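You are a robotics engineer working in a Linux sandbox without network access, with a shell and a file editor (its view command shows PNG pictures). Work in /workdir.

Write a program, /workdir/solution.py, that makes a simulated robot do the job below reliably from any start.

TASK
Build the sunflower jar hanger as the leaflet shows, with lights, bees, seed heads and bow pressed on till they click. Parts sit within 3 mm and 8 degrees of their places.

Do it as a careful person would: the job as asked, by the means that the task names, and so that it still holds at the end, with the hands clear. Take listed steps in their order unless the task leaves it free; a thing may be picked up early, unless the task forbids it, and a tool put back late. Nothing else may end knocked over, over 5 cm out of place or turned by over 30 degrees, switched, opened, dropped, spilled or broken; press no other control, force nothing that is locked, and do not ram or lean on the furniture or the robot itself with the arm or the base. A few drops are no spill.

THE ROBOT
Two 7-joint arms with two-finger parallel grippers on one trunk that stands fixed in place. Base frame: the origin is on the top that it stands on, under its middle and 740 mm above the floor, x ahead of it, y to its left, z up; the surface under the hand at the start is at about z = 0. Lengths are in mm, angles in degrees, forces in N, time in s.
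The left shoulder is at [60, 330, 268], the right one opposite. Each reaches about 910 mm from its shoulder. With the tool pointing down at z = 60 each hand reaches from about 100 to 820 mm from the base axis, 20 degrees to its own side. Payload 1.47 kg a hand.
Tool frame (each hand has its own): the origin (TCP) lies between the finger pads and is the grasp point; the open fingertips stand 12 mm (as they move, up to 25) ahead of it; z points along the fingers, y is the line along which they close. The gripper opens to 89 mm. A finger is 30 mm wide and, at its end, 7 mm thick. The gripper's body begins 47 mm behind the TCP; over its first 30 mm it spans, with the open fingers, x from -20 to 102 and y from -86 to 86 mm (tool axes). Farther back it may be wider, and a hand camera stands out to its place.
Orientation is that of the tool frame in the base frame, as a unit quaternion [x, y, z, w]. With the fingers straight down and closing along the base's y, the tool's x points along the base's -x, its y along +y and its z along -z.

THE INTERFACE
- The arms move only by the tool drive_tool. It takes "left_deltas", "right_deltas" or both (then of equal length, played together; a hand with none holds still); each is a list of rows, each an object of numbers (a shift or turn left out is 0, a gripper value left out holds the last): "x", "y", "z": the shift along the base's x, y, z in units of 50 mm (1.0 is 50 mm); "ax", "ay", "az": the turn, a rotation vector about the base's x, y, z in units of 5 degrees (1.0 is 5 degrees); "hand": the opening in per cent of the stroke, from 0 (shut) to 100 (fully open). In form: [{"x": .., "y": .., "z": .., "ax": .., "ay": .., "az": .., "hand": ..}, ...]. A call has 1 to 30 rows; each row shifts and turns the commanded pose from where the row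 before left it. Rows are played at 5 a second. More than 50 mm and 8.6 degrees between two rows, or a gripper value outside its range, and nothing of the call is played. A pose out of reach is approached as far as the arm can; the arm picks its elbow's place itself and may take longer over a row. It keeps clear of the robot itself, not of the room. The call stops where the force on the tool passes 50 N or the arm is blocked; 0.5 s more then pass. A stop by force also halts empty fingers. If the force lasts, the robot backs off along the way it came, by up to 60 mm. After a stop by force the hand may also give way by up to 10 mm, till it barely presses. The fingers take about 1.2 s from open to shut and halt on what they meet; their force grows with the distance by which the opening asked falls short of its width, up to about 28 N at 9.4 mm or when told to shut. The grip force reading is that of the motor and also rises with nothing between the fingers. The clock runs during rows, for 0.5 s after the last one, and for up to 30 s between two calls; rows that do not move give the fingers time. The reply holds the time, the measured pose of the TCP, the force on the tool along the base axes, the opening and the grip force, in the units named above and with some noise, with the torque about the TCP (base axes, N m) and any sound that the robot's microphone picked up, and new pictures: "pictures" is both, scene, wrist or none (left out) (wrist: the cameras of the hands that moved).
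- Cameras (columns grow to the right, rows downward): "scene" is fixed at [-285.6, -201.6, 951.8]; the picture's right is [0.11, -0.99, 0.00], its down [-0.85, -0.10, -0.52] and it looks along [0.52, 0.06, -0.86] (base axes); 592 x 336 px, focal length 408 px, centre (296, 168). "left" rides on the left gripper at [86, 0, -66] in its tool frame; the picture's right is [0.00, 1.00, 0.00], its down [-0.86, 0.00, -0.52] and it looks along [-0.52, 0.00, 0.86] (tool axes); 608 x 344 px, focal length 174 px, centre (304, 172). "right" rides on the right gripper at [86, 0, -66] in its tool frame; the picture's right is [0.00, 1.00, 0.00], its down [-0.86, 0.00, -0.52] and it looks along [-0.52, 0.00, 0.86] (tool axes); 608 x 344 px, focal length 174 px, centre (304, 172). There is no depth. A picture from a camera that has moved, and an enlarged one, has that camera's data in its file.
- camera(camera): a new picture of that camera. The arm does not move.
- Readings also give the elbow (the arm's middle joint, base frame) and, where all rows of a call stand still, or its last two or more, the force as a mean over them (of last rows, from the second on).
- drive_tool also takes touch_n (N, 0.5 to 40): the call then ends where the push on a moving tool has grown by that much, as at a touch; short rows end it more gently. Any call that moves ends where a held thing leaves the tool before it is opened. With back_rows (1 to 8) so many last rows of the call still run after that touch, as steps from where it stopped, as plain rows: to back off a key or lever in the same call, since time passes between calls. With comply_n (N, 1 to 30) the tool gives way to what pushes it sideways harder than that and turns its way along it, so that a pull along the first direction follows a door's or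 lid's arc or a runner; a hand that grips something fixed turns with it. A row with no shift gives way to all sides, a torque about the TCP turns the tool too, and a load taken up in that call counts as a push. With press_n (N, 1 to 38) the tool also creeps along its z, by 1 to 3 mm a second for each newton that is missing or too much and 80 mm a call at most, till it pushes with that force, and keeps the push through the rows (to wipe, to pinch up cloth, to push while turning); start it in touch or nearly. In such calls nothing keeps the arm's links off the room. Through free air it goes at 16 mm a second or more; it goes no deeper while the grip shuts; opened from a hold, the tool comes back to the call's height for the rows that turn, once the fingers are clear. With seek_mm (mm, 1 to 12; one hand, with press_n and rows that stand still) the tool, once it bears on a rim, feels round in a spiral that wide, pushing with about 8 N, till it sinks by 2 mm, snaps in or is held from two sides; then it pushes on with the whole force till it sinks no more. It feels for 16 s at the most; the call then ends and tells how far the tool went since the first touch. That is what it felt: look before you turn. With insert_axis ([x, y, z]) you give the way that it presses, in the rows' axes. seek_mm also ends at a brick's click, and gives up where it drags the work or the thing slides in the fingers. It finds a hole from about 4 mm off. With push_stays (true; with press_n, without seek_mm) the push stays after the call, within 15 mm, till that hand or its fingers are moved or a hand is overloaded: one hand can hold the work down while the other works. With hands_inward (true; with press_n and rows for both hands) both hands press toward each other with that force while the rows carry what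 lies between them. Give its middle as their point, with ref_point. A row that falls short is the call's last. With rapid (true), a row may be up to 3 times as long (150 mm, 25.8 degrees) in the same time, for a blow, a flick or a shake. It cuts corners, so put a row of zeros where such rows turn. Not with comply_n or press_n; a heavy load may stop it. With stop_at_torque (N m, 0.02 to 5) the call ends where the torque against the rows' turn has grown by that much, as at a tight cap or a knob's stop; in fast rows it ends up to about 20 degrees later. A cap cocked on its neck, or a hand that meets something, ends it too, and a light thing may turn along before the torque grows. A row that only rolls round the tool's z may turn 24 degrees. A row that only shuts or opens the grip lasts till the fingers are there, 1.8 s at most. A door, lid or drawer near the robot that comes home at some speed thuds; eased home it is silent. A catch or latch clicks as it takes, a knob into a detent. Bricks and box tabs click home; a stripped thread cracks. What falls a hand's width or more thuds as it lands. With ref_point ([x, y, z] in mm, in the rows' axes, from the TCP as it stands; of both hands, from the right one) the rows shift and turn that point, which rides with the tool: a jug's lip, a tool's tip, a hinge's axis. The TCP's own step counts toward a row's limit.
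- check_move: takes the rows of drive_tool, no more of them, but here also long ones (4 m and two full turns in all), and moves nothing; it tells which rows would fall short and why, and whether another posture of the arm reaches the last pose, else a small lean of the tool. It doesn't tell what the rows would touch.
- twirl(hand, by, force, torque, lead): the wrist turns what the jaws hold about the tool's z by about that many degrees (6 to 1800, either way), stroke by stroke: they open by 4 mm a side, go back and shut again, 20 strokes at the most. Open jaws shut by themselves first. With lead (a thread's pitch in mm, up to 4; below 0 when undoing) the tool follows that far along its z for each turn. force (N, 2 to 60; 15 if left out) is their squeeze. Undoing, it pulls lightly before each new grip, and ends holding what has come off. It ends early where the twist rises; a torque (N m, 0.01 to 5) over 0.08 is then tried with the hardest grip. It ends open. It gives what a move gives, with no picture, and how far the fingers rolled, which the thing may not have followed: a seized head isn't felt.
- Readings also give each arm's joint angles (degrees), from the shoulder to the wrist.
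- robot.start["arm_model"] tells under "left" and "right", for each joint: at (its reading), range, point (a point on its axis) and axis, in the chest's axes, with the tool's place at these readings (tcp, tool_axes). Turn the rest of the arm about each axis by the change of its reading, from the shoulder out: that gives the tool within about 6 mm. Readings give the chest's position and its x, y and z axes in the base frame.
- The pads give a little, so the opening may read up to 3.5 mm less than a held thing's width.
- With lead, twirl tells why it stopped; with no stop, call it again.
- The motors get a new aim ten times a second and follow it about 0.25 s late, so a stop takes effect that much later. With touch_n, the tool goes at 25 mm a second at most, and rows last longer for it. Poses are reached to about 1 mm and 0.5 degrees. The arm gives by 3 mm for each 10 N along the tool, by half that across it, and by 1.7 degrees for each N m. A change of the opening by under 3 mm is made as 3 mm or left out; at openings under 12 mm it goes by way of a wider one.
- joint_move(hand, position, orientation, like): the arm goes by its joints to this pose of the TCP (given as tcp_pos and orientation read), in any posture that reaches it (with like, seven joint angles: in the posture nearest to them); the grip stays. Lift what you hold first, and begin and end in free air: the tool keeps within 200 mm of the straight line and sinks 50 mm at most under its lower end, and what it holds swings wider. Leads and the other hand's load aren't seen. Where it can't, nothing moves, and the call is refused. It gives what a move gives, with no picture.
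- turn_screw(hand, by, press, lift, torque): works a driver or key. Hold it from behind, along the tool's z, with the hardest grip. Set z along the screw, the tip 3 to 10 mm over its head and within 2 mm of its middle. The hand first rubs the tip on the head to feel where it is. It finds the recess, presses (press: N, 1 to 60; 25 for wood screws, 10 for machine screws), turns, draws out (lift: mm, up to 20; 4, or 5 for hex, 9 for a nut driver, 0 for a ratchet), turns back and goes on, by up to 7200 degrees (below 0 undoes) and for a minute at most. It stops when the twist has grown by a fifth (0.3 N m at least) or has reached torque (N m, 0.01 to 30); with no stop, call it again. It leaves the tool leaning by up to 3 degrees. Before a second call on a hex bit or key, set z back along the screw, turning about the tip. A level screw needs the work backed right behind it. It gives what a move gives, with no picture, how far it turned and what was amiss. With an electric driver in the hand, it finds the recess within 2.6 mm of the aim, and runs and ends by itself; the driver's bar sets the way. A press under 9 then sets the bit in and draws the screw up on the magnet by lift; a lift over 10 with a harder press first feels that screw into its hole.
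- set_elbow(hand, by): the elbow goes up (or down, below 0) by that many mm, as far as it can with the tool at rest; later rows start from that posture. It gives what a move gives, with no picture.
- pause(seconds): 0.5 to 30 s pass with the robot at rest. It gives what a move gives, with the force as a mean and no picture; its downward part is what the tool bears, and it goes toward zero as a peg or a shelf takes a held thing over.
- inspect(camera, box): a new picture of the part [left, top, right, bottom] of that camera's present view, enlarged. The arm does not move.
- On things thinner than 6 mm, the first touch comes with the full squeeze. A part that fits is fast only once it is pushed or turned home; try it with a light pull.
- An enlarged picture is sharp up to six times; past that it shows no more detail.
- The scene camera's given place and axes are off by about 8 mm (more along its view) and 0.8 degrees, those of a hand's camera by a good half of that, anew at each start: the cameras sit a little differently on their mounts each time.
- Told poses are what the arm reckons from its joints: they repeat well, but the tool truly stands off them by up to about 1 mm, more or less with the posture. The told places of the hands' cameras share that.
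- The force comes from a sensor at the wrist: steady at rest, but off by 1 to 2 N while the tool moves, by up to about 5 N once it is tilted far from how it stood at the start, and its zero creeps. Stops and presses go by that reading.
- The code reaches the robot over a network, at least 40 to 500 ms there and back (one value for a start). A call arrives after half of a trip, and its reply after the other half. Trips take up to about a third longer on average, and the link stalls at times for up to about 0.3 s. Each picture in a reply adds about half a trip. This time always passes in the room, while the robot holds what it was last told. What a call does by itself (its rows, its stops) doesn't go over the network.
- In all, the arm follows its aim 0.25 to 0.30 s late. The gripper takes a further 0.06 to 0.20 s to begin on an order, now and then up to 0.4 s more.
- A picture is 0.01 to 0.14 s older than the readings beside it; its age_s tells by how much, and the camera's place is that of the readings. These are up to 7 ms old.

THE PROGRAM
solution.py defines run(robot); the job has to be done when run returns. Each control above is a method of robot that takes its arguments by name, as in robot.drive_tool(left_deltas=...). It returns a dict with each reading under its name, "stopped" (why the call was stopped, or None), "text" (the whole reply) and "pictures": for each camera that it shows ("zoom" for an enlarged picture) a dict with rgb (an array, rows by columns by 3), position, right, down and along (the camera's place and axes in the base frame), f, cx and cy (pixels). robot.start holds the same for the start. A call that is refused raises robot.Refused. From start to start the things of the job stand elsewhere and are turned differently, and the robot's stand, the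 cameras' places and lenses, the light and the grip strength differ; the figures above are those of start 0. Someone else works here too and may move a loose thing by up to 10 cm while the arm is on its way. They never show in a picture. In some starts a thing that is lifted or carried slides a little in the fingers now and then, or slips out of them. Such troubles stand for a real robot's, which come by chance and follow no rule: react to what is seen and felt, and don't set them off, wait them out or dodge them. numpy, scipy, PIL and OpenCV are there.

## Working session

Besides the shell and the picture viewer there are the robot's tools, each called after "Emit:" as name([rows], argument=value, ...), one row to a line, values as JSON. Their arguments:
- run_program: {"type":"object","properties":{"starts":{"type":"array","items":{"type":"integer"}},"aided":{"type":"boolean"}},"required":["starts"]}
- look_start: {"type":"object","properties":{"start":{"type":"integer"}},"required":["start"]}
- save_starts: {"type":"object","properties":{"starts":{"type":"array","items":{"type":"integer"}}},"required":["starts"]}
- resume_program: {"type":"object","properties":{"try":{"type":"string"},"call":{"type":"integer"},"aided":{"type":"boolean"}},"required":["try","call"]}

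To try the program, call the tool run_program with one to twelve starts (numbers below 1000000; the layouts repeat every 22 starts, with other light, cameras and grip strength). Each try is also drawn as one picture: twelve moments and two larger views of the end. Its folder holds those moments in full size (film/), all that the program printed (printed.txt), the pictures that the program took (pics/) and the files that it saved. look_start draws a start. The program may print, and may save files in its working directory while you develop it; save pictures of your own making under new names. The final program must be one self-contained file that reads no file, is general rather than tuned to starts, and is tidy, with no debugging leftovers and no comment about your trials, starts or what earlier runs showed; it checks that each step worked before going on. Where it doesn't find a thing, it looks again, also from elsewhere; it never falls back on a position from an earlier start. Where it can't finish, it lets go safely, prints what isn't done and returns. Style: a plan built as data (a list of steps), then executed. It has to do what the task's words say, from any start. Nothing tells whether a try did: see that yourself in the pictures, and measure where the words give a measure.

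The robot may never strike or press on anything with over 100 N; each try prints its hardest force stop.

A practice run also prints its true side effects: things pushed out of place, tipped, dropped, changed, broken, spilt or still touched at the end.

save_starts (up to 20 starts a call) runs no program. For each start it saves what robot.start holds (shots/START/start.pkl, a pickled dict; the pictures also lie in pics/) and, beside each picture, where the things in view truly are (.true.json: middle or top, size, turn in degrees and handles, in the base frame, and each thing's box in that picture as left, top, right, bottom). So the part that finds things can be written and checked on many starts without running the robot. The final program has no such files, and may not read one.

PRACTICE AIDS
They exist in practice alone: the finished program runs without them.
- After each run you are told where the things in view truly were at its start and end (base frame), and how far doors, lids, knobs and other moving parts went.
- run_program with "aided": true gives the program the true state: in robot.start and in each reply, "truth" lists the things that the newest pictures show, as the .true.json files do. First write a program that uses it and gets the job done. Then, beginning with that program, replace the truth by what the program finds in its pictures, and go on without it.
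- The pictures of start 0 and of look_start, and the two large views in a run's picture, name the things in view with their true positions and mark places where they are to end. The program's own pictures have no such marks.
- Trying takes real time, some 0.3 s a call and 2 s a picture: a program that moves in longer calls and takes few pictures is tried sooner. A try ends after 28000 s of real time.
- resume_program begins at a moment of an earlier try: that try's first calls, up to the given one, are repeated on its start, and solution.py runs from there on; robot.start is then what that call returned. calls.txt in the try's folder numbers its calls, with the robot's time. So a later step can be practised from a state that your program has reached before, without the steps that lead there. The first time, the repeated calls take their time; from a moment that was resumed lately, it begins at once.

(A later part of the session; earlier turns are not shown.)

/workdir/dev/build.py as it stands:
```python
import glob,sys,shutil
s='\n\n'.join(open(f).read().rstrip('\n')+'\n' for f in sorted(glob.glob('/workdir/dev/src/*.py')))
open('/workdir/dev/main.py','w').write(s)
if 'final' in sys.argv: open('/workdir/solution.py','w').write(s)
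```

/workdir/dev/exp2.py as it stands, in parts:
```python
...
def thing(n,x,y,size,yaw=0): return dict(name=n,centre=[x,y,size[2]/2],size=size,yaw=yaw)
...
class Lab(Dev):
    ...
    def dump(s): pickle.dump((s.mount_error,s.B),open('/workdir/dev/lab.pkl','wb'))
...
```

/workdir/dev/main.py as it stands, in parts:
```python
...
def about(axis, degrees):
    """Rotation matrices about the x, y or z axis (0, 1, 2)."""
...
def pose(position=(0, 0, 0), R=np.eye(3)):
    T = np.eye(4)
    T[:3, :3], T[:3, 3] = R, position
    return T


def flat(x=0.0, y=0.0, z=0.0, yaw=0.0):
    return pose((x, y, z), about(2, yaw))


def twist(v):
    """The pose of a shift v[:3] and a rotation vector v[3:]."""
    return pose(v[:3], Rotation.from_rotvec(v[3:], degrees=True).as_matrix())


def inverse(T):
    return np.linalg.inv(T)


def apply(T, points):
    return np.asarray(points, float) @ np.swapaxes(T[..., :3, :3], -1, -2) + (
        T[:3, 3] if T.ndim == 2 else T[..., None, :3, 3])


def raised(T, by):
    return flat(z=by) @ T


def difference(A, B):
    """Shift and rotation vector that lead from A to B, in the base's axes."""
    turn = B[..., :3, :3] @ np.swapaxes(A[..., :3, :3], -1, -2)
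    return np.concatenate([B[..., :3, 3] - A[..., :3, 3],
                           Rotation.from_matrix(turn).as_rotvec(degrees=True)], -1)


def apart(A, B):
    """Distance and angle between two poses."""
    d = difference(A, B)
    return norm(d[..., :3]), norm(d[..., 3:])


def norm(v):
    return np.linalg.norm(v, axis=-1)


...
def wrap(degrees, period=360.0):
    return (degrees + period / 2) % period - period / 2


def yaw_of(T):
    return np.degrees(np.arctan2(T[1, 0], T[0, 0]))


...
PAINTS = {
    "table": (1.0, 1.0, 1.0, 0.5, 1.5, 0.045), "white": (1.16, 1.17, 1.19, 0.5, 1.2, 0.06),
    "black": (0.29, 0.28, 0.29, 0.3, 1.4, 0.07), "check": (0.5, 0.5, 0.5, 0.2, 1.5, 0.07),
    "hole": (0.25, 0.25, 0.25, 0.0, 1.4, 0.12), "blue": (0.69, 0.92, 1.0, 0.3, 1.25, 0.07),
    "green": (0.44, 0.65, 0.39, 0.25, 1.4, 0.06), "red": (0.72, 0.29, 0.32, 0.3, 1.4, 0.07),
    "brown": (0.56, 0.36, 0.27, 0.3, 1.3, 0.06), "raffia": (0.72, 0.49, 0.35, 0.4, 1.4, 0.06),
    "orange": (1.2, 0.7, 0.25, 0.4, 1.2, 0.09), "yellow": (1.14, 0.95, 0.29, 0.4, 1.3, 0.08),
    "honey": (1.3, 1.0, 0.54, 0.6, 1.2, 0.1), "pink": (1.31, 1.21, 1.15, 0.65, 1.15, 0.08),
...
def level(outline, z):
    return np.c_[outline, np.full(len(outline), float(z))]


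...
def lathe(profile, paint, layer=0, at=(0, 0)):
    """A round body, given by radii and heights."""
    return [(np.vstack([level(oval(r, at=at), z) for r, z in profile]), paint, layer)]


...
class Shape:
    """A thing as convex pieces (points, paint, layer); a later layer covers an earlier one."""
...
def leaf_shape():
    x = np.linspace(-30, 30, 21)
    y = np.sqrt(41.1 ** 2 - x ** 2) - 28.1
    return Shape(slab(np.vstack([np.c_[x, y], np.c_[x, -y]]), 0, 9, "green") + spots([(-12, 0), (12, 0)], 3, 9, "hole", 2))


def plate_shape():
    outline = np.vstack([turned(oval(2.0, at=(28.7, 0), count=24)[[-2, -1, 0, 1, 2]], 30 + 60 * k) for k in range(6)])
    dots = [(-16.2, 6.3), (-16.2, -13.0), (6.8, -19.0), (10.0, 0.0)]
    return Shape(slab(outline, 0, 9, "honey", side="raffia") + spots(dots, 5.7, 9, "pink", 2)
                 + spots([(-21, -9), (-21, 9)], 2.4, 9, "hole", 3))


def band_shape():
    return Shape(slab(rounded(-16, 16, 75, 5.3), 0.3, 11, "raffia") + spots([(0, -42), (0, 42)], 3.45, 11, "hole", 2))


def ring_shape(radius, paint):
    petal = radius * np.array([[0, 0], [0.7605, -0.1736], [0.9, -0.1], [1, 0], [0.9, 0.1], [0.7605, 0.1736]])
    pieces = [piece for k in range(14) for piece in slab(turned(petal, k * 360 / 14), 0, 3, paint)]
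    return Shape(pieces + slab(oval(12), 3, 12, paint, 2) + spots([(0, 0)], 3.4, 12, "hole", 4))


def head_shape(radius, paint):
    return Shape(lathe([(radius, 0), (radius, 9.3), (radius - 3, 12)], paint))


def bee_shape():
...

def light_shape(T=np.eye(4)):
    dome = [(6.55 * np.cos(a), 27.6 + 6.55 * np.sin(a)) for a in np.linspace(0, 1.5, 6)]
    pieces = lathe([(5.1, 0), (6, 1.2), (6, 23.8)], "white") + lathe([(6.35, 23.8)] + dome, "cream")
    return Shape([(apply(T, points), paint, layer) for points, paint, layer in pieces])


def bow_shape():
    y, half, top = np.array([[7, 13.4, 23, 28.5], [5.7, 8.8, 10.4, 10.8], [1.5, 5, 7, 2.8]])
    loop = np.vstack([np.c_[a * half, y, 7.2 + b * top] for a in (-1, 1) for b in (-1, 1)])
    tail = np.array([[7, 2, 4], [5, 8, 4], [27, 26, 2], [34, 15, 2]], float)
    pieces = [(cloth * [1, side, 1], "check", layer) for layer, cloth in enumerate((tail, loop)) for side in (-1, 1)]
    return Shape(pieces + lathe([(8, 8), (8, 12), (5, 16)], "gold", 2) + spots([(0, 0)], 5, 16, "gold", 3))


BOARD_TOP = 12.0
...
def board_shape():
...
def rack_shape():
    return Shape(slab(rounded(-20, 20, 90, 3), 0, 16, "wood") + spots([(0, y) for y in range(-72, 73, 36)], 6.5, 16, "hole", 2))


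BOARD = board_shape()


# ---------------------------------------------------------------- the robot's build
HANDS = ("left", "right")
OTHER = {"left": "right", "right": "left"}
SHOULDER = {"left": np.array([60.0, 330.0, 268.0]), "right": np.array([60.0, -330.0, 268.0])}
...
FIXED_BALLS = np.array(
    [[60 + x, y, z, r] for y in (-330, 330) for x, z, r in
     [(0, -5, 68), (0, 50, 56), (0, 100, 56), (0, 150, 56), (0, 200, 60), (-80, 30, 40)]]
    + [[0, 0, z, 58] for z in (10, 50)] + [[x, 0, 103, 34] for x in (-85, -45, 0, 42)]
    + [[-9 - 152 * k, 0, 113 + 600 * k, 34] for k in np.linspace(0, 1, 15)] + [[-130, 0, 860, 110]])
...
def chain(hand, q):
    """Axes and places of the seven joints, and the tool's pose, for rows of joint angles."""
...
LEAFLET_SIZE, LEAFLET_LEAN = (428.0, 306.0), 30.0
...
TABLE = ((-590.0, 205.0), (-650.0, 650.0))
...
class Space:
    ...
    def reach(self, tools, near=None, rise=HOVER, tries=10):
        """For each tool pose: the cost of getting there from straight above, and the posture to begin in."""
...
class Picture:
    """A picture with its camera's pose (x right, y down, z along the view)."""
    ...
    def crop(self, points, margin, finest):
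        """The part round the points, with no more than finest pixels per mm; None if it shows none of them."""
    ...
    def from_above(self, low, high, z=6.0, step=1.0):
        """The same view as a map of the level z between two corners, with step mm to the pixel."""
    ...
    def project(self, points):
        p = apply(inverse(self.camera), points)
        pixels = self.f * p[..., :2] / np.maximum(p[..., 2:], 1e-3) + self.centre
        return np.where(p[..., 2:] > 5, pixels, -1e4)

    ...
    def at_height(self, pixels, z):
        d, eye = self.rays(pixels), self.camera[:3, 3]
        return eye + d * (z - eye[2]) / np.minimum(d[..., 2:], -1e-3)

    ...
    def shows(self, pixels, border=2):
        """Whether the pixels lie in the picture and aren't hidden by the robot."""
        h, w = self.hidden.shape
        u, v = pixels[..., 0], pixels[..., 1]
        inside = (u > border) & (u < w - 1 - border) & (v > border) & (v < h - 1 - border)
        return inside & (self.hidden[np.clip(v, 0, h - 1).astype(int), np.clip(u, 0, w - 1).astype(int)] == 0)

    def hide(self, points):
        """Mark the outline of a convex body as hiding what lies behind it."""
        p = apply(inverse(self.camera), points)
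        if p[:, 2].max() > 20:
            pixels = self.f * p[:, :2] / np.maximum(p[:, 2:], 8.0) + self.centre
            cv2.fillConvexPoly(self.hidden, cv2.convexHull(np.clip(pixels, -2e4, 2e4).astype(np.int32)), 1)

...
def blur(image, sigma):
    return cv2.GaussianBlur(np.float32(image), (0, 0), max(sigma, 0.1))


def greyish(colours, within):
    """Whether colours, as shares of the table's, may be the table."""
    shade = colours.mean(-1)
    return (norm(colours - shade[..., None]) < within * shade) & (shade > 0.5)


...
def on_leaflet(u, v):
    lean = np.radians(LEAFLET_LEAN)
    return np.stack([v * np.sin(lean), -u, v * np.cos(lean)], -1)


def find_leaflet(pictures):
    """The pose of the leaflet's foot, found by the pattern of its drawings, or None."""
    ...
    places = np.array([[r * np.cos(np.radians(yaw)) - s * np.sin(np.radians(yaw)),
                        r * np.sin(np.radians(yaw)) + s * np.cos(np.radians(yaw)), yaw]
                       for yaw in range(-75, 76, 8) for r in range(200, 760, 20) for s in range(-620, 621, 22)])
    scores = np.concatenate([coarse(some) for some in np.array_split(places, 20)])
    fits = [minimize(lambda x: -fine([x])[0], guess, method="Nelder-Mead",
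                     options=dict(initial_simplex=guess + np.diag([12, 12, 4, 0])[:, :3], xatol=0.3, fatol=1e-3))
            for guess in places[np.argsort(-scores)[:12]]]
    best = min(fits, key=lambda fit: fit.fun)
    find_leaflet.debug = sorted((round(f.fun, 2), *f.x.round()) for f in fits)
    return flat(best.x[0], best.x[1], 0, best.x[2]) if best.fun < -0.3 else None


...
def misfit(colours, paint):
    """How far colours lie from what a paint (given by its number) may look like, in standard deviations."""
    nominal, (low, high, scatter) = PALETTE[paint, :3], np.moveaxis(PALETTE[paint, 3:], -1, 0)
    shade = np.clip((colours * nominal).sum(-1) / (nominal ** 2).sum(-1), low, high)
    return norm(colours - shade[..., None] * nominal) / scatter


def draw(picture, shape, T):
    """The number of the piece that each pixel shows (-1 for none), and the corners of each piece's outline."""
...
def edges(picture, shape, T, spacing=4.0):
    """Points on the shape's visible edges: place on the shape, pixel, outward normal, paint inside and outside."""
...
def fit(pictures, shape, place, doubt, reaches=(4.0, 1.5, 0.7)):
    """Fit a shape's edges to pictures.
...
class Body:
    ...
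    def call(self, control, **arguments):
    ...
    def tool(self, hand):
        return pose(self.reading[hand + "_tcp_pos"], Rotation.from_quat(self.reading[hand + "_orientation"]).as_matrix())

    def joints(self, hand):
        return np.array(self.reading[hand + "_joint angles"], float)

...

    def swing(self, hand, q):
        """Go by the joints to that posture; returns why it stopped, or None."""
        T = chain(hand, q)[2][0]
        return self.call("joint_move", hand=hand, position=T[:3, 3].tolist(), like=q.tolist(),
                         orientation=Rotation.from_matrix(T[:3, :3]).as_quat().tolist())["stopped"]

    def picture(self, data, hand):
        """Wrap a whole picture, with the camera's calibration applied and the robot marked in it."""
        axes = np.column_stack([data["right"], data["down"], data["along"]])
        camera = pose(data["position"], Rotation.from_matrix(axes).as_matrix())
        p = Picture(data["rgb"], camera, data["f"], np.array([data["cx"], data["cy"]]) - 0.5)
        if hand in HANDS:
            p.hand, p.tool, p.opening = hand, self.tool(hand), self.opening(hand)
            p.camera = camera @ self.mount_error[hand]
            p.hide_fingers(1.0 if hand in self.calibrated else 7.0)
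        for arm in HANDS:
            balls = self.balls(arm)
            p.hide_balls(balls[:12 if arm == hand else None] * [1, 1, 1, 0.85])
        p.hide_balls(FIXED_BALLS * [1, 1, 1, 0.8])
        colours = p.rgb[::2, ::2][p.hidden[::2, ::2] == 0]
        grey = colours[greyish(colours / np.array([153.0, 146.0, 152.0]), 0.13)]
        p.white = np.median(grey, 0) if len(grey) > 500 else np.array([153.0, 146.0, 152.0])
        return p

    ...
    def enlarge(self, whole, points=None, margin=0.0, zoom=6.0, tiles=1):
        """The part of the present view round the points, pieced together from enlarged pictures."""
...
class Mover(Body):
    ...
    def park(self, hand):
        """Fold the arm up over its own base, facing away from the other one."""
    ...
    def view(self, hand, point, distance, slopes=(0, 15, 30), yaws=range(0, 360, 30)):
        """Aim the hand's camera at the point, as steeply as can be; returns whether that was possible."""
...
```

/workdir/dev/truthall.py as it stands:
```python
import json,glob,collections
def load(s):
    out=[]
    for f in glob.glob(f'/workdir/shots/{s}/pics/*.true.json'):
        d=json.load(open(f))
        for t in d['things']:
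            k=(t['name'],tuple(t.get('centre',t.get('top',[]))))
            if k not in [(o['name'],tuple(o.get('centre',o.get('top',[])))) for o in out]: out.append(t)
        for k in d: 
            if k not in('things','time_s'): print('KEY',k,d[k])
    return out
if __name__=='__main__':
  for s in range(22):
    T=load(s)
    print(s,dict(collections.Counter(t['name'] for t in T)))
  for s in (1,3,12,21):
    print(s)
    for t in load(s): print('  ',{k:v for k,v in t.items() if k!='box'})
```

View /workdir/v/tmp.png

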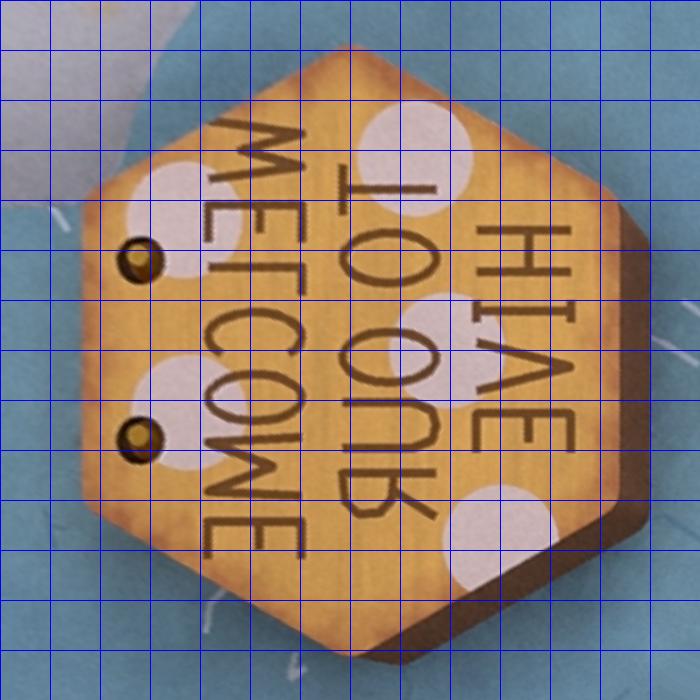

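```bash
cd /workdir; python3 - <<'E'
s=open('dev/src/10_shapes.py').read()
s=s.replace('"orange": (1.2, 0.7, 0.25, 0.4, 1.2, 0.09)','"orange": (1.1, 0.66, 0.24, 0.4, 1.3, 0.07)')
s=s.replace('''

BOARD = board_shape()''','').replace("def light_shape(T=np.eye(4)):","def light_shape():").replace('''    pieces = lathe([(5.1, 0), (6, 1.2), (6, 23.8)], "white") + lathe([(6.35, 23.8)] + dome, "cream")
    return Shape([(apply(T, points), paint, layer) for points, paint, layer in pieces])''','''    return Shape(lathe([(5.1, 0), (6, 1.2), (6, 23.8)], "white") + lathe([(6.35, 23.8)] + dome, "cream"))''')
s+='''

@dataclass(eq=False)
class Kind:
    """A sort of thing, and how it is recognised and handled."""
    name: str
    shape: Shape
    turns: int  # into how many like sectors it falls about its upright axis; 0 if it is round
    clear: float  # share of its edges that a good picture shows
    guesses: int = 1  # how many turns of it look much alike
    width: float = 0.0  # between the jaws
    jaws: tuple = ()  # yaws of the hand at which it can be gripped
    tips: float = 1.8  # height of the fingertips over its foot
    clicks: bool = False
    rests: tuple = (np.eye(4),)  # the ways in which it may lie on a level surface

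    def yaws(self, step):
        """Turns that differ in looks, about step degrees apart."""
        period = 360 / self.turns if self.turns else step
        return np.linspace(0, period, max(round(period / step), 1), endpoint=False)

    def alike(self):
        """Turns that leave it as it is."""
        return np.linspace(0, 360, self.turns or 12, endpoint=False)


AROUND = tuple(range(0, 360, 30))
LYING = flat(z=6.2) @ pose(R=about(1, 89.0)) @ flat(z=-27.5)
BOARD = Kind("board", board_shape(), 1, 0.72, 2)
RACK = Kind("rack", rack_shape(), 2, 0.67)
LEAF = Kind("leaf", leaf_shape(), 2, 0.9, 1, 26, (0, 180))
PLATE = Kind("plate", plate_shape(), 1, 0.75, 6, 54, tuple(range(30, 360, 60)))
BAND = Kind("band", band_shape(), 2, 0.8, 1, 32, (90, 270))
BEE = Kind("bee", bee_shape(), 1, 0.72, 4, 19, (0, 180), clicks=True)
LIGHT = Kind("light", light_shape(), 0, 0.55, 6, 13, AROUND, 14, True, (np.eye(4), LYING))
RINGS = {(size, paint): Kind(f"{size} {paint} ring", ring_shape(radius, paint), 14, 0.75, 1, 24,
                             tuple(np.arange(14) * 360 / 14), 5)
         for size, paint, radius in [("large", "orange", 48), ("large", "yellow", 40),
                                     ("small", "orange", 36), ("small", "yellow", 29)]}
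HEADS = {size: Kind(f"{paint} seed head", head_shape(radius, paint), 0, 0.9, 1, 2 * radius, AROUND, clicks=True)
         for size, paint, radius in [("large", "red", 18), ("small", "brown", 14)]}
BOW = Kind("bow", bow_shape(), 1, 0.5, 2, 20, (90, 270), 6, True)
LOOSE_KINDS = [RACK, LEAF, PLATE, BAND, BEE, LIGHT, BOW, *RINGS.values(), *HEADS.values()]


@dataclass(eq=False)
class Thing:
    kind: Kind
    pose: np.ndarray

    @property
    def points(self):
        return apply(self.pose, self.kind.shape.points)

    @property
    def cloud(self):
        return apply(self.pose, self.kind.shape.cloud)

    @property
    def middle(self):
        points = self.points
        return (points.min(0) + points.max(0)) / 2
'''
open('dev/src/10_shapes.py','w').write(s)
E
cat > dev/src/50_finding.py <<'E'
# ---------------------------------------------------------------- finding things in pictures

def rest_of(thing):
    """The way of lying that is nearest to the thing's pose."""
    return max(thing.kind.rests, key=lambda rest: rest[2, :3] @ thing.pose[2, :3])


def refine(pictures, thing, doubt, reaches):
    """Fit a thing to pictures, moving it along and about the base's axes; returns it and the quality of the fit."""
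    pivot = pose(thing.middle)
    start = inverse(pivot) @ thing.pose

    def place(x, _=None):
        return pivot @ twist(x) @ start

    x, found = fit(pictures, thing.kind.shape, place, doubt, reaches)
    return Thing(thing.kind, place(x)), found / thing.kind.clear


class Map:
    """A picture as seen from straight above, and what is still unexplained in it."""

    def __init__(self, picture, low, high, step):
        self.step, self.top = step, picture.from_above(low, high, step=step)
        self.seen = np.float32(self.top.hidden == 0)
        table = (self.seen * greyish(self.top.colours, 0.1))[..., None]
        weight = blur(table, 30 / step)[..., None]
        self.colours = self.top.colours * (weight + 0.02) / (blur(self.top.colours * table, 30 / step) + 0.02)
        self.costs = {}
        self.open = self.cost(list(PAINTS).index("table")).copy()

    def cost(self, paint):
        """For each pixel, 0 if it looks like that paint, up to 1 if it doesn't."""
        if paint not in self.costs:
            self.costs[paint] = self.seen * np.minimum(misfit(self.colours, paint) / 3.5, 1) ** 2
        return self.costs[paint]

    def paints(self, thing):
        return thing.kind.shape.paints[draw(self.top, thing.kind.shape, thing.pose)[0]]

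    def explain(self, thing):
        paints = self.paints(thing)
        for paint in np.unique(paints[paints >= 0]):
            area = cv2.dilate(np.uint8(paints == paint), np.ones((5, 5))) > 0
            self.open[area] = np.minimum(self.open, self.cost(paint))[area]

    def patches(self, least):
        """Masks of the unexplained patches that are at least that wide."""
        size = max(round(least / self.step), 1)
        mask = cv2.morphologyEx(np.uint8(self.open > 0.55), cv2.MORPH_OPEN, np.ones((size, size)))
        count, labels = cv2.connectedComponents(cv2.dilate(mask, np.ones((7, 7))))
        return [(labels == k) & (mask > 0) for k in range(1, count)]

    def matches(self, kind, rest, patch):
        """Places on the patch where that kind would explain most, turn by turn: (area explained, share of it, pose)."""
        rows, columns = np.nonzero(patch)
        pixel = np.array([columns.min() + columns.max(), rows.min() + rows.max()]) // 2
        middle = self.top.at_height(pixel, 6.0)
        points = apply(rest, kind.shape.points)
        half = int((norm(points[:, :2]).max() + points[:, 2].max()) / self.step) + 2
        span = np.array([np.ptp(columns), np.ptp(rows)]) // 2 + int(8 / self.step)
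        canvas = replace(self.top, centre=self.top.centre - pixel + half, hidden=np.zeros((2 * half + 1,) * 2, np.uint8))
        shift = np.c_[np.eye(2), span + half - pixel]
        gains = {paint: cv2.warpAffine(np.float32(self.open - self.cost(paint)), shift, 2 * (span + half) + 1)
                 for paint in np.unique(kind.shape.paints[:-1])}
        step = np.clip(np.degrees(3 * self.step / norm(points[:, :2]).max()), 5, 20)
        found = []
        for yaw in kind.yaws(step) if rest[2, 2] > 0.9 else np.arange(0, 360, 20):
            T = flat(*middle[:2], 0, yaw) @ rest
            paints = kind.shape.paints[draw(canvas, kind.shape, T)[0]]
            total = sum(cv2.matchTemplate(gain, np.float32(paints == paint), cv2.TM_CCORR) for paint, gain in gains.items())
            _, best, _, at = cv2.minMaxLoc(total)
            found.append((best * self.step ** 2, best / max((paints >= 0).sum(), 1),
                          flat(*(np.array(at) - span) * self.step * [1, -1]) @ T))
        return sorted(found, key=lambda match: -match[0])


def distinct(poses, count):
    """The first few of these poses that are turned well apart."""
    chosen = []
    for T in poses:
        if len(chosen) < count and all(apart(T, other)[1] > 35 for other in chosen):
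            chosen.append(T)
    return chosen


def rough_boards(picture):
    """The likeliest poses of the board in a picture, and the share of the board that they explain."""
    top = Map(picture, (-300, -900), (950, 900), 4.0)
    blue = top.open - top.cost(list(PAINTS).index("blue")) > 0.4
    count, labels = cv2.connectedComponents(cv2.morphologyEx(np.uint8(blue), cv2.MORPH_OPEN, np.ones((4, 4))))
    if count < 2:
        return [], 0.0
    patch = cv2.dilate(np.uint8(labels == 1 + np.bincount(labels.ravel())[1:].argmax()), np.ones((30, 30)))
    matches = top.matches(BOARD, np.eye(4), patch)
    return distinct([T for _, _, T in matches], 2), matches[0][1]
E
cat > dev/src/75_scout.py <<'E'
class Scout(Mover):
    """Knows where things are, and looks for them."""

    def __init__(self, robot):
        super().__init__(robot)
        self.board, self.things = None, []
        self.cells = self.looks = None

    def obstacles(self, without):
        things = [thing for thing in self.things if thing is not without]
        clouds = [raised(self.board.pose, -3)[:3, 3] + BOARD.shape.cloud @ self.board.pose[:3, :3].T] if self.board else []
        return np.vstack([np.zeros((0, 3)), *clouds, *(thing.cloud for thing in things)])

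    def look(self, hand):
        picture = super().look(hand)
        if self.leaflet is not None:
            half, length = LEAFLET_SIZE[0] / 2, LEAFLET_SIZE[1]
            picture.hide(apply(self.leaflet, on_leaflet(np.array([-half, half, half, -half]), np.array([0, 0, length, length]))))
        return picture

    def get_bearings(self):
        """Find the leaflet and the board, and calibrate both cameras."""
        pictures = [self.picture(data, name) for name, data in self.robot.start["pictures"].items()]
        self.leaflet = find_leaflet(pictures)
        poses, share = max((rough_boards(p) for p in pictures), key=lambda found: found[1])
        print("leaflet", self.leaflet[:2, 3], yaw_of(self.leaflet), "board", [(T[:2, 3], yaw_of(T)) for T in poses], share)
        self.board = Thing(BOARD, poses[0])
        for hand in sorted(HANDS, key=lambda hand: -norm(SHOULDER[hand] - self.board.middle)):
            self.calibrate(hand)

    def calibrate(self, hand):
        """Find how the camera sits on its mount, from views of the board from several sides."""
        self.park(OTHER[hand])
        views, yaws = [], list(range(0, 360, 20))
        while len(views) < 3 and self.view(hand, apply(self.board.pose, [0, 0, BOARD_TOP]), 240, (25, 10, 40), yaws):
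            whole = self.look(hand)
            if not views:
                guesses = [refine([whole], Thing(BOARD, T), [10, 10, 5, 1, 1, 4], (12, 6, 3, 1.5))
                           for T in rough_boards(whole)[0]]
                self.board = max(guesses, key=lambda guess: guess[1])[0]
                print("   guesses", [(g[0].pose[:3, 3], yaw_of(g[0].pose), g[1]) for g in guesses])
                self.board.pose = flat(*self.board.pose[:2, 3], 0, yaw_of(self.board.pose))
            views.append(self.enlarge(whole, self.board.points, 8, 4, 2))
            yaws = [yaw for yaw in yaws if abs(wrap(yaw - yaw_of(self.tool(hand)) - 180)) > 55]
        start = self.board.pose

        def place(x, picture):
            return picture.camera @ inverse(twist(x[:6])) @ inverse(picture.camera) @ start @ flat(*x[6:])

        x, found = fit(views, BOARD.shape, place, [5, 5, 5, 1, 1, 1, 20, 20, 0.02, 5], (12, 6, 3, 1.5, 0.7, 0.7))
        print("   cal", hand, len(views), x, found)
        self.mount_error[hand], self.board.pose = twist(x[:6]), start @ flat(*x[6:])
        self.calibrated.add(hand)

    def lay_out_cells(self):
        """Points all over the part of the table that the hands can reach."""
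        cells = apply(self.leaflet, level(np.mgrid[TABLE[0][0]:TABLE[0][1]:30, TABLE[1][0]:TABLE[1][1]:30].reshape(2, -1).T, 0))
        local = apply(inverse(self.leaflet), cells)
        behind = (local[:, 0] > -5) & (np.abs(local[:, 1]) < LEAFLET_SIZE[0] / 2 + 5)
        far = np.min([norm(cells[:, :2] - SHOULDER[hand][:2]) for hand in HANDS], 0) > 880
        taken = (norm(cells[:, None] - FIXED_BALLS[:, :3]) < FIXED_BALLS[:, 3] + 10).any(1)
        self.cells = cells[~(behind | far | taken)]
        self.looks = np.zeros(len(self.cells))

    def survey(self, near, height=380.0):
        """Take a picture of the table where it has been seen least, and as near as may be to a point."""
        want = 0.15 ** (self.looks - self.looks.min()) / (1 + (norm(self.cells - near) / 400) ** 2)
        within = norm(self.cells[:, None] - self.cells) < 0.6 * height
        target = self.cells[np.argmax((within @ want) * (self.looks == self.looks.min()))]
        self.looks[norm(self.cells - target) < 50] += 1
        for hand in sorted(HANDS, key=lambda hand: norm(SHOULDER[hand] - target)):
            self.park(OTHER[hand])
            if self.view(hand, target, height, (0, 15, 30, 45)):
                whole = self.look(hand)
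                rays = self.cells - whole.camera[:3, 3]
                seen = whole.shows(whole.project(self.cells), 12) & (norm(rays[:, :2]) < -0.95 * rays[:, 2])
                self.looks[seen] += 1
                return self.enlarge(whole, self.cells[seen], 30, 4, 4), self.cells[seen]
        return None, None
E
python3 - <<'E'
s=open('/workdir/dev/src/60_body.py').read()
old=s[s.index('    def swing('):s.index('    def picture(')]
new='''    def swing(self, hand, q, splits=3):
        """Go by the joints to that posture, in shorter legs if need be; returns why it stopped, or None."""
        T = chain(hand, q)[2][0]
        try:
            return self.call("joint_move", hand=hand, position=T[:3, 3].tolist(), like=q.tolist(),
                             orientation=Rotation.from_matrix(T[:3, :3]).as_quat().tolist())["stopped"]
        except Trouble:
            if not splits:
                raise
        return self.swing(hand, (self.joints(hand) + q) / 2, splits - 1) or self.swing(hand, q, splits - 1)

'''
s=s.replace(old,new); open('/workdir/dev/src/60_body.py','w').write(s)
s=open('/workdir/dev/src/40_picture.py').read()
s=s.replace("    find_leaflet.debug = sorted((round(f.fun, 2), *f.x.round()) for f in fits)\n","")
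open('/workdir/dev/src/40_picture.py','w').write(s)
E
python3 dev/build.py
cat > dev/kit.py <<'E'
import sys,pickle,time,glob,os; sys.path.insert(0,'/workdir/dev')
from main import *
import truthall
from mont import mont
np.set_printoptions(suppress=True,linewidth=200,precision=2)
def pack(p):
    return dict(jpg=cv2.imencode('.jpg',p.rgb,[cv2.IMWRITE_JPEG_QUALITY,96,cv2.IMWRITE_JPEG_SAMPLING_FACTOR,cv2.IMWRITE_JPEG_SAMPLING_FACTOR_444])[1],hid=cv2.imencode('.png',p.hidden)[1],camera=p.camera,f=p.f,centre=p.centre,hand=p.hand,tool=p.tool,opening=p.opening,white=p.white)
def unpack(d):
    return Picture(cv2.imdecode(d['jpg'],1),d['camera'],d['f'],d['centre'],d['hand'],d['tool'],d['opening'],d['white'],cv2.imdecode(d['hid'],0))
def overlay(p,things,scale=1,margin=10,crop=True):
    q=p.crop(np.vstack([t.points for t in things]),margin,1e9) if crop else p
    if q is None: return np.zeros((10,10,3),np.uint8)
    im=cv2.resize(q.rgb[...,::-1],None,fx=scale,fy=scale,interpolation=cv2.INTER_CUBIC if scale>=1 else cv2.INTER_AREA)
    for t in things:
        for a in edges(q,t.kind.shape,t.pose,2.5)[1]: cv2.circle(im,tuple(np.int32(((a+0.5)*scale-0.5)*16)),10,(255,0,255),-1,cv2.LINE_AA,4)
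    return im
class Fake:
    Refused=Exception
    def __init__(s,n): s.start=pickle.load(open(f'/workdir/shots/{n}/start.pkl','rb'))
E
cat > /tmp/t.py <<'E'
import sys; sys.path.insert(0,'/workdir/dev')
from kit import *
for n in range(22):
    s=Scout(Fake(n)); t0=time.time()
    P=[s.picture(d,k) for k,d in s.robot.start['pictures'].items()]
    b=[t for t in truthall.load(n) if 'board' in t['name']][0]; B=flat(*b['centre'][:2],0,b['yaw'])@flat(9.5)
    out=[]
    for p in P:
        poses,share=rough_boards(p)
        out.append('%s %.2f %s'%(p.hand,share,[tuple(np.int32(np.round(difference(B,T)[[0,1,5]])).tolist()) for T in poses]))
    print(n,'%.1f'%(time.time()-t0),' | '.join(out))
E
python3 /tmp/t.py
```

```text
0 1.7 None 0.71 [(1, -17, 1), (1, -21, -179)] | right 0.57 [(-3, 3, 1), (-7, -5, -179)] | left 0.63 [(1, -17, 1), (5, -21, -174)]
1 1.7 None 0.84 [(-14, 4, -1), (-18, 0, -176)] | right 0.18 [(662, 620, 149), (662, 624, -26)] | left 0.78 [(2, -4, -1), (2, -4, -176)]
2 1.7 None 0.87 [(-15, -3, 0), (-15, -3, 180)] | right 0.53 [(-3, -3, 0), (-3, -7, -170)] | left 0.79 [(-3, 1, 0), (-3, -3, 180)]
3 1.9 None 0.85 [(-11, 8, 0), (-11, 8, 180)] | right 0.89 [(-3, 0, 0), (1, 0, -175)] | left 0.71 [(1, 0, 0), (1, -4, -175)]
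4 1.8 None 0.47 [(-8, -2, 0), (-8, -6, 180)] | right 0.79 [(-4, -6, 0), (-4, -6, 180)] | left 0.90 [(-8, -10, 0), (-8, -10, 180)]
5 1.7 None 0.78 [(-14, 14, 0), (-14, 10, 180)] | right 0.81 [(-2, 3, 0), (-2, -1, 180)] | left 0.83 [(-2, -2, 0), (-2, -6, 180)]
6 1.7 None 0.81 [(-9, 5, 1), (-9, 1, -179)] | right 0.89 [(-1, -3, 1), (-1, -11, -179)] | left 0.49 [(-1, 1, 1), (3, -7, -169)]
7 1.8 None 0.82 [(-8, 6, 0), (-8, 2, 180)] | right 0.82 [(-4, 2, 0), (-8, -2, 180)] | left 0.85 [(4, -2, 0), (4, -6, 180)]
8 1.6 None 0.86 [(-25, -3, 2), (-29, -7, -178)] | right 0.56 [(-1, 1, 2), (-5, 1, -178)] | left 0.53 [(-9, 1, 2), (-9, 1, -178)]
9 1.7 None 0.86 [(7, -12, 1), (7, -16, -179)] | right 0.91 [(-1, -4, 1), (-1, -4, -179)] | left 0.86 [(3, 4, 1), (7, 0, -179)]
10 1.6 None 0.86 [(18, 5, 0), (14, 5, -180)] | right 0.25 [(-6, -3, 0), (-6, -11, -170)] | left 0.71 [(-2, -3, 0), (-2, -3, -175)]
11 1.6 None 0.86 [(-25, -1, -1), (-29, -1, 179)] | right 0.39 [(-1, -5, -1), (-1, -13, -166)] | left 0.39 [(-1, -1, -1), (3, -9, -166)]
12 1.6 None 0.84 [(4, 6, 1), (0, 6, -179)] | right 0.44 [(-8, -2, 1), (-12, -6, -179)] | left 0.32 [(-8, 10, 1), (-4, -22, 36)]
13 1.6 None 0.85 [(1, -8, 0), (1, -8, 180)] | right 0.87 [(1, 0, 0), (1, -4, 180)] | left 0.65 [(-3, 4, 0), (1, 0, -175)]
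14 1.6 None 0.88 [(3, 6, -1), (3, 6, 179)] | right 0.84 [(-5, -2, -1), (-5, -6, 179)] | left 0.59 [(-1, -2, -1), (-5, -6, -171)]
15 1.6 None 0.87 [(8, -4, -1), (8, -8, 179)] | right 0.87 [(-4, 0, -1), (-4, -4, 179)] | left 0.85 [(-12, 4, -1), (-12, 4, 179)]
16 1.6 None 0.87 [(-1, -7, 2), (-1, -3, -178)] | right 0.85 [(-1, 5, 2), (-1, 9, -178)] | left 0.84 [(-1, 1, 2), (-1, 5, 177)]
17 1.5 None 0.88 [(-7, -4, 0), (-7, -8, 180)] | right 0.62 [(-3, 0, 0), (-3, -4, -170)] | left 0.88 [(1, -12, 0), (1, -12, 180)]
18 1.5 None 0.75 [(-19, 3, -1), (-27, 3, 179)] | right 0.45 [(-3, -1, -1), (1, 35, -41)] | left 0.78 [(1, -5, -1), (1, -5, 179)]
19 1.5 None 0.85 [(2, 30, 2), (2, 26, -178)] | right 0.73 [(2, 6, -3), (-2, 6, -178)] | left 0.58 [(2, 6, 2), (-2, 2, -173)]
20 1.4 None 0.89 [(-30, -10, 1), (-34, -10, -179)] | right 0.41 [(-2, -2, 1), (-6, -30, 36)] | left 0.41 [(-6, -6, 1), (-2, -34, 36)]
21 1.5 None 0.12 [(-44, 74, 6), (-48, 58, -174)] | right 0.84 [(-4, -2, 1), (-4, -6, -179)] | left 0.67 [(-8, -6, 1), (-8, -6, -174)]
```

```bash
cd /workdir; cat > solution.py <<'E'
import sys; sys.path.insert(0,'/workdir/dev')
from kit import *
class S(Scout):
    truth={}
    def call(s,control,**k):
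        r=super().call(control,**k)
        for t in r.get('truth',[]) if control in('camera','inspect') else []:
            s.truth[(t['name'],*t.get('centre',[]))]=t
        return r
def run(robot):
    s=S(robot); t0=time.time(); log=dict(views=[])
    try:
        s.get_bearings(); s.lay_out_cells()
        log.update(leaflet=s.leaflet,board=s.board.pose,mount=s.mount_error)
        for i in range(7):
            s.truth={}
            p,cells=s.survey(s.board.middle+[100,0,0])
            if p is None: print('no view'); continue
            print(i,p.hand,p.camera[:3,3],p.camera[:3,2],p.rgb.shape,len(cells),'unseen',(s.looks==0).sum(),'of',len(s.looks))
            log['views'].append(dict(p=pack(p),cells=cells,truth=list(s.truth.values()),read={k:v for k,v in s.reading.items() if k not in('pictures','text','truth')}))
    finally:
        pickle.dump(log,open('survey.pkl','wb')); print('real',time.time()-t0,'sim',s.reading['t'])
E
```

```text
(no output)
```

Emit:
run_program(starts=[0,2,3,18], aided=true)

```text
start 0: the program crashed; ended at 22 s after 20 calls; force stops 0; side effects: none; picture: runs/015_start0/film.png
truly, at the start (base frame, mm): jar shaped board middle [281.0, -212.0, 27.0], turned -131.0 degrees; wooden leaf middle [533.0, -471.0, 5.0], turned -169.0 degrees; wooden leaf middle [519.0, -592.0, 5.0], turned 46.0 degrees; wooden leaf middle [729.0, -403.0, 5.0], turned 49.0 degrees; large orange petal ring middle [420.0, -420.0, 6.0], turned 91.0 degrees; large yellow petal ring middle [837.0, -364.0, 6.0], turned 106.0 degrees; small orange petal ring middle [762.0, -477.0, 6.0], turned -149.0 degrees; small yellow petal ring middle [510.0, -254.0, 6.0], turned -154.0 degrees; raffia band middle [252.0, -22.0, 6.0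], turned -49.0 degrees; welcome plate middle [86.0, -62.0, 5.0], turned -7.0 degrees; peg light middle [137.0, -111.0, 6.0], turned 123.0 degrees; peg light middle [32.0, 195.0, 6.0], turned 167.0 degrees; peg light middle [367.0, 41.0, 6.0], turned 39.0 degrees; peg light middle [445.0, -48.0, 6.0], turned 132.0 degrees; resin bee middle [255.0, 130.0, 7.0], turned -83.0 degrees; resin bee middle [365.0, 185.0, 7.0], turned 146.0 degrees
truly, at the end (base frame, mm): jar shaped board middle [281.0, -212.0, 27.0], turned -131.0 degrees; wooden leaf middle [519.0, -592.0, 5.0], turned 46.0 degrees; wooden leaf middle [729.0, -403.0, 5.0], turned 49.0 degrees; large orange petal ring middle [420.0, -420.0, 6.0], turned 91.0 degrees; large yellow petal ring middle [837.0, -364.0, 6.0], turned 106.0 degrees; small orange petal ring middle [762.0, -477.0, 6.0], turned -149.0 degrees; small yellow petal ring middle [510.0, -254.0, 6.0], turned -154.0 degrees; raffia band middle [252.0, -22.0, 6.0], turned -49.0 degrees; welcome plate middle [86.0, -62.0, 5.0], turned -7.0 degrees; peg light middle [137.0, -111.0, 6.0], turned 123.0 degrees; peg light middle [32.0, 195.0, 6.0], turned 167.0 degrees; peg light middle [367.0, 41.0, 6.0], turned 39.0 degrees; peg light middle [445.0, -48.0, 6.0], turned 132.0 degrees; resin bee middle [255.0, 130.0, 7.0], turned -83.0 degrees; resin bee middle [365.0, 185.0, 7.0], turned 146.0 degrees; resin bee middle [305.0, 99.0, 7.0], turned -49.0 degrees
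leaflet [531.61 -56.89] 45.22108846611334 board [(array([ 276., -236.]), np.float64(-130.0)), (array([ 276., -240.]), np.float64(50.0))] 0.7133095924277414
   guesses [(array([ 276.7 , -224.44,    3.3 ]), np.float64(-130.9595923473073), np.float32(0.8691963)), (array([ 267.91, -234.92,    3.49]), np.float64(49.01999362254634), np.float32(0.21124247))]
   cal left 3 [ 2.62 -3.58  3.3  -0.03  0.54  1.35 -2.05 -5.2   0.   -1.22] 0.6350844
real 24.131295680999756 sim 20.2
Traceback (most recent call last):
  File "solution.py", line 13, in run
    s.get_bearings(); s.lay_out_cells()
    ~~~~~~~~~~~~~~^^
  File "/workdir/dev/main.py", line 1178, in get_bearings
    self.calibrate(hand)
    ~~~~~~~~~~~~~~^^^^^^
  File "/workdir/dev/main.py", line 1182, in calibrate
    self.park(OTHER[hand])
    ~~~~~~~~~^^^^^^^^^^^^^
  File "/workdir/dev/main.py", line 1132, in park
    self.travel(hand, options[np.argmax(np.minimum(gap, 15))])
    ~~~~~~~~~~~^^^^^^^^^^^^^^^^^^^^^^^^^^^^^^^^^^^^^^^^^^^^^^^
  File "/workdir/dev/main.py", line 1115, in travel
    raise Trouble(f"there is no free way for the {hand} arm")
main.Trouble: there is no free way for the left arm

start 2: the program crashed; ended at 80 s after 119 calls; force stops 0; side effects: none; picture: runs/015_start2/film.png
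truly, at the start (base frame, mm): jar shaped board middle [339.0, -184.0, 27.0], turned -90.0 degrees; wooden leaf middle [355.0, -460.0, 5.0], turned 11.0 degrees; wooden leaf middle [157.0, -212.0, 5.0], turned 59.0 degrees; wooden leaf middle [311.0, -530.0, 5.0], turned -27.0 degrees; large orange petal ring middle [547.0, -711.0, 6.0], turned -100.0 degrees; large yellow petal ring middle [480.0, -472.0, 6.0], turned -69.0 degrees; small orange petal ring middle [397.0, -713.0, 6.0], turned -106.0 degrees; small yellow petal ring middle [584.0, -525.0, 6.0], turned -174.0 degrees; raffia band middle [380.0, 30.0, 6.0], turned -82.0 degrees; welcome plate middle [214.0, 142.0, 5.0], turned -14.0 degrees; peg light middle [232.0, 127.0, 15.0], turned -61.0 degrees; peg light middle [665.0, 105.0, 6.0], turned 22.0 degrees; peg light middle [522.0, 74.0, 6.0], turned -68.0 degrees; peg light middle [430.0, 361.0, 6.0], turned 170.0 degrees; peg light middle [491.0, -52.0, 6.0], turned 44.0 degrees; resin bee middle [541.0, 128.0, 7.0], turned 65.0 degrees
truly, at the end (base frame, mm): jar shaped board middle [339.0, -184.0, 27.0], turned -90.0 degrees; wooden leaf middle [355.0, -460.0, 5.0], turned 11.0 degrees; wooden leaf middle [157.0, -212.0, 5.0], turned 59.0 degrees; wooden leaf middle [311.0, -530.0, 5.0], turned -27.0 degrees; large orange petal ring middle [547.0, -711.0, 6.0], turned -100.0 degrees; large yellow petal ring middle [480.0, -472.0, 6.0], turned -69.0 degrees; small orange petal ring middle [397.0, -713.0, 6.0], turned -106.0 degrees; small yellow petal ring middle [584.0, -525.0, 6.0], turned -174.0 degrees; raffia band middle [380.0, 30.0, 6.0], turned -82.0 degrees; welcome plate middle [214.0, 142.0, 5.0], turned -14.0 degrees; peg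 light middle [232.0, 127.0, 15.0], turned -61.0 degrees; peg light middle [665.0, 105.0, 6.0], turned 22.0 degrees; peg light middle [522.0, 74.0, 6.0], turned -68.0 degrees; peg light middle [430.0, 361.0, 6.0], turned 170.0 degrees; peg light middle [491.0, -52.0, 6.0], turned 44.0 degrees; resin bee middle [541.0, 128.0, 7.0], turned 65.0 degrees
.19 378.46] [ 0.    0.01 -1.  ] (1376, 1216, 3) 272 unseen 247 of 1023
3 left [ 89.37  26.38 378.36] [ 0.   -0.01 -1.  ] (1376, 1824, 3) 251 unseen 151 of 1023
4 right [  83.31 -607.86  384.79] [-0.  0. -1.] (1376, 1824, 3) 223 unseen 76 of 1023
real 78.5136604309082 sim 79.4
Traceback (most recent call last):
  File "solution.py", line 17, in run
    p,cells=s.survey(s.board.middle+[100,0,0])
            ~~~~~~~~^^^^^^^^^^^^^^^^^^^^^^^^^^
  File "/workdir/dev/main.py", line 1222, in survey
    if self.view(hand, target, height, (0, 15, 30, 45)):
       ~~~~~~~~~^^^^^^^^^^^^^^^^^^^^^^^^^^^^^^^^^^^^^^^
  File "/workdir/dev/main.py", line 1146, in view
    self.travel(hand, q[np.argmin(costs)])
    ~~~~~~~~~~~^^^^^^^^^^^^^^^^^^^^^^^^^^^
  File "/workdir/dev/main.py", line 1119, in travel
    stopped = self.swing(hand, leg)
  File "/workdir/dev/main.py", line 1034, in swing
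    return self.swing(hand, (self.joints(hand) + q) / 2, splits - 1) or self.swing(hand, q, splits - 1)
                                                                        ~~~~~~~~~~^^^^^^^^^^^^^^^^^^^^^
  File "/workdir/dev/main.py", line 1034, in swing
    return self.swing(hand, (self.joints(hand) + q) / 2, splits - 1) or self.swing(hand, q, splits - 1)
                                                                        ~~~~~~~~~~^^^^^^^^^^^^^^^^^^^^^
  File "/workdir/dev/main.py", line 1034, in swing
    return self.swing(hand, (self.joints(hand) + q) / 2, splits - 1) or self.swing(hand, q, splits - 1)
                                                                        ~~~~~~~~~~^^^^^^^^^^^^^^^^^^^^^
  File "/workdir/dev/main.py", line 1029, in swing
    return self.call("joint_move", hand=hand, position=T[:3, 3].tolist(), like=q.tolist(),
           ~~~~~~~~~^^^^^^^^^^^^^^^^^^^^^^^^^^^^^^^^^^^^^^^^^^^^^^^^^^^^^^^^^^^^^^^^^^^^^^
  File "solution.py", line 6, in call
    r=super().call(control,**k)
  File "/workdir/dev/main.py", line 984, in call
    raise Trouble(f"{control} was refused: {refusal}") from None
main.Trouble: joint_move was refused: it found no way there; nothing moved

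start 3: the program crashed; ended at 22 s after 20 calls; force stops 0; side effects: none; picture: runs/015_start3/film.png
truly, at the start (base frame, mm): jar shaped board middle [364.0, -181.0, 27.0], turned -45.0 degrees; wooden leaf middle [693.0, -409.0, 5.0], turned -96.0 degrees; wooden leaf middle [572.0, -181.0, 5.0], turned 157.0 degrees; wooden leaf middle [731.0, -509.0, 5.0], turned -155.0 degrees; large orange petal ring middle [525.0, -368.0, 6.0], turned -34.0 degrees; large yellow petal ring middle [782.0, -282.0, 6.0], turned -161.0 degrees; small orange petal ring middle [533.0, -560.0, 6.0], turned 41.0 degrees; small yellow petal ring middle [850.0, -440.0, 6.0], turned -124.0 degrees; raffia band middle [208.0, -25.0, 6.0], turned -47.0 degrees; welcome plate middle [103.0, -105.0, 5.0], turned 40.0 degrees; peg light middle [301.0, 158.0, 6.0], turned 45.0 degrees; peg light middle [124.0, 34.0, 6.0], turned -91.0 degrees; peg light middle [467.0, -32.0, 6.0], turned 53.0 degrees; peg light middle [417.0, 8.0, 6.0], turned -176.0 degrees; resin bee middle [41.0, 160.0, 7.0], turned -49.0 degrees; resin bee middle [175.0, -342.0, 7.0], turned 42.0 degrees
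truly, at the end (base frame, mm): jar shaped board middle [364.0, -181.0, 27.0], turned -45.0 degrees; wooden leaf middle [693.0, -409.0, 5.0], turned -96.0 degrees; wooden leaf middle [572.0, -181.0, 5.0], turned 157.0 degrees; wooden leaf middle [731.0, -509.0, 5.0], turned -155.0 degrees; large orange petal ring middle [525.0, -368.0, 6.0], turned -34.0 degrees; large yellow petal ring middle [782.0, -282.0, 6.0], turned -161.0 degrees; small orange petal ring middle [533.0, -560.0, 6.0], turned 41.0 degrees; small yellow petal ring middle [850.0, -440.0, 6.0], turned -124.0 degrees; raffia band middle [208.0, -25.0, 6.0], turned -47.0 degrees; welcome plate middle [103.0, -105.0, 5.0], turned 40.0 degrees; peg light middle [124.0, 34.0, 6.0], turned -91.0 degrees; peg light middle [467.0, -32.0, 6.0], turned 53.0 degrees; peg light middle [417.0, 8.0, 6.0], turned -176.0 degrees; resin bee middle [41.0, 160.0, 7.0], turned -49.0 degrees; resin bee middle [175.0, -342.0, 7.0], turned 42.0 degrees; red seed head middle [369.0, -500.0, 6.0], turned -59.0 degrees
leaflet [512.28 -42.86] 43.55785870295919 board [(array([ 368., -188.]), np.float64(-45.000000000000014)), (array([ 372., -188.]), np.float64(140.0))] 0.8949361747490382
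   guesses [(array([ 372.31, -191.91,   -5.47]), np.float64(-44.25514891437557), np.float32(0.89140373)), (array([ 372.72, -192.28,   -5.23]), np.float64(135.6201251904754), np.float32(0.2911949))]
   cal left 3 [ 4.56 -0.41 -5.36 -0.11  0.01  0.19 -4.51  1.17 -0.   -0.21] 0.68030846
real 22.707012176513672 sim 21.2
Traceback (most recent call last):
  File "solution.py", line 13, in run
    s.get_bearings(); s.lay_out_cells()
    ~~~~~~~~~~~~~~^^
  File "/workdir/dev/main.py", line 1178, in get_bearings
    self.calibrate(hand)
    ~~~~~~~~~~~~~~^^^^^^
  File "/workdir/dev/main.py", line 1182, in calibrate
    self.park(OTHER[hand])
    ~~~~~~~~~^^^^^^^^^^^^^
  File "/workdir/dev/main.py", line 1132, in park
    self.travel(hand, options[np.argmax(np.minimum(gap, 15))])
    ~~~~~~~~~~~^^^^^^^^^^^^^^^^^^^^^^^^^^^^^^^^^^^^^^^^^^^^^^^
  File "/workdir/dev/main.py", line 1115, in travel
    raise Trouble(f"there is no free way for the {hand} arm")
main.Trouble: there is no free way for the left arm

start 18: the program crashed; ended at 25 s after 23 calls; force stops 1, the hardest at 50 N; side effects: none; picture: runs/015_start18/film.png
truly, at the start (base frame, mm): jar shaped board middle [316.0, 270.0, 27.0], turned -174.0 degrees; wooden leaf middle [102.0, 30.0, 5.0], turned 110.0 degrees; wooden leaf middle [615.0, -112.0, 5.0], turned 127.0 degrees; wooden leaf middle [479.0, 38.0, 5.0], turned -113.0 degrees; large orange petal ring middle [378.0, 63.0, 6.0], turned 159.0 degrees; large yellow petal ring middle [427.0, -58.0, 6.0], turned -173.0 degrees; small orange petal ring middle [319.0, -255.0, 6.0], turned 144.0 degrees; small yellow petal ring middle [474.0, -163.0, 6.0], turned 72.0 degrees; raffia band middle [314.0, 430.0, 6.0], turned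 -86.0 degrees; welcome plate middle [211.0, 507.0, 5.0], turned -15.0 degrees; peg light middle [538.0, 464.0, 6.0], turned -12.0 degrees; peg light middle [541.0, 521.0, 6.0], turned -23.0 degrees; peg light middle [434.0, 481.0, 6.0], turned 154.0 degrees; peg light middle [249.0, 628.0, 6.0], turned -174.0 degrees; peg light middle [222.0, 519.0, 15.0], turned 46.0 degrees; resin bee middle [440.0, 669.0, 7.0], turned 127.0 degrees
truly, at the end (base frame, mm): jar shaped board middle [316.0, 270.0, 27.0], turned -174.0 degrees; wooden leaf middle [102.0, 30.0, 5.0], turned 110.0 degrees; wooden leaf middle [615.0, -112.0, 5.0], turned 127.0 degrees; wooden leaf middle [479.0, 38.0, 5.0], turned -113.0 degrees; large orange petal ring middle [378.0, 63.0, 6.0], turned 159.0 degrees; large yellow petal ring middle [427.0, -58.0, 6.0], turned -173.0 degrees; small orange petal ring middle [319.0, -255.0, 6.0], turned 144.0 degrees; small yellow petal ring middle [474.0, -163.0, 6.0], turned 72.0 degrees; raffia band middle [314.0, 430.0, 6.0], turned -86.0 degrees; welcome plate middle [211.0, 507.0, 5.0], turned -15.0 degrees; peg light middle [538.0, 464.0, 6.0], turned -12.0 degrees; peg light middle [541.0, 521.0, 6.0], turned -23.0 degrees; peg light middle [434.0, 481.0, 6.0], turned 154.0 degrees; peg light middle [249.0, 628.0, 6.0], turned -174.0 degrees; peg light middle [222.0, 519.0, 15.0], turned 46.0 degrees; resin bee middle [440.0, 669.0, 7.0], turned 127.0 degrees
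leaflet [537.29 198.99] -1.0880796011751546 board [(array([308., 264.]), np.float64(-175.00000000000003)), (array([308., 264.]), np.float64(5.0))] 0.7830424417976205
   guesses [(array([305.41, 269.3 ,  -1.62]), np.float64(-174.38218988192304), np.float32(0.93789667)), (array([305.53, 269.13,  -1.5 ]), np.float64(5.60840987058679), np.float32(0.29505035))]
   cal right 3 [-2.83  2.41 -1.22  0.15  0.72 -1.76 -1.24  0.38 -0.    1.87] 0.7183931
real 26.707118272781372 sim 25.0
Traceback (most recent call last):
  File "solution.py", line 13, in run
    s.get_bearings(); s.lay_out_cells()
    ~~~~~~~~~~~~~~^^
  File "/workdir/dev/main.py", line 1178, in get_bearings
    self.calibrate(hand)
    ~~~~~~~~~~~~~~^^^^^^
  File "/workdir/dev/main.py", line 1182, in calibrate
    self.park(OTHER[hand])
    ~~~~~~~~~^^^^^^^^^^^^^
  File "/workdir/dev/main.py", line 1132, in park
    self.travel(hand, options[np.argmax(np.minimum(gap, 15))])
    ~~~~~~~~~~~^^^^^^^^^^^^^^^^^^^^^^^^^^^^^^^^^^^^^^^^^^^^^^^
  File "/workdir/dev/main.py", line 1121, in travel
    raise Trouble(f"the {hand} arm was stopped on its way: {stopped}")
main.Trouble: the right arm was stopped on its way: stopped (right hand): the force on the tool passed its limit at 50 N (the readings are from after the stop); the commanded pose is now the measured one
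```

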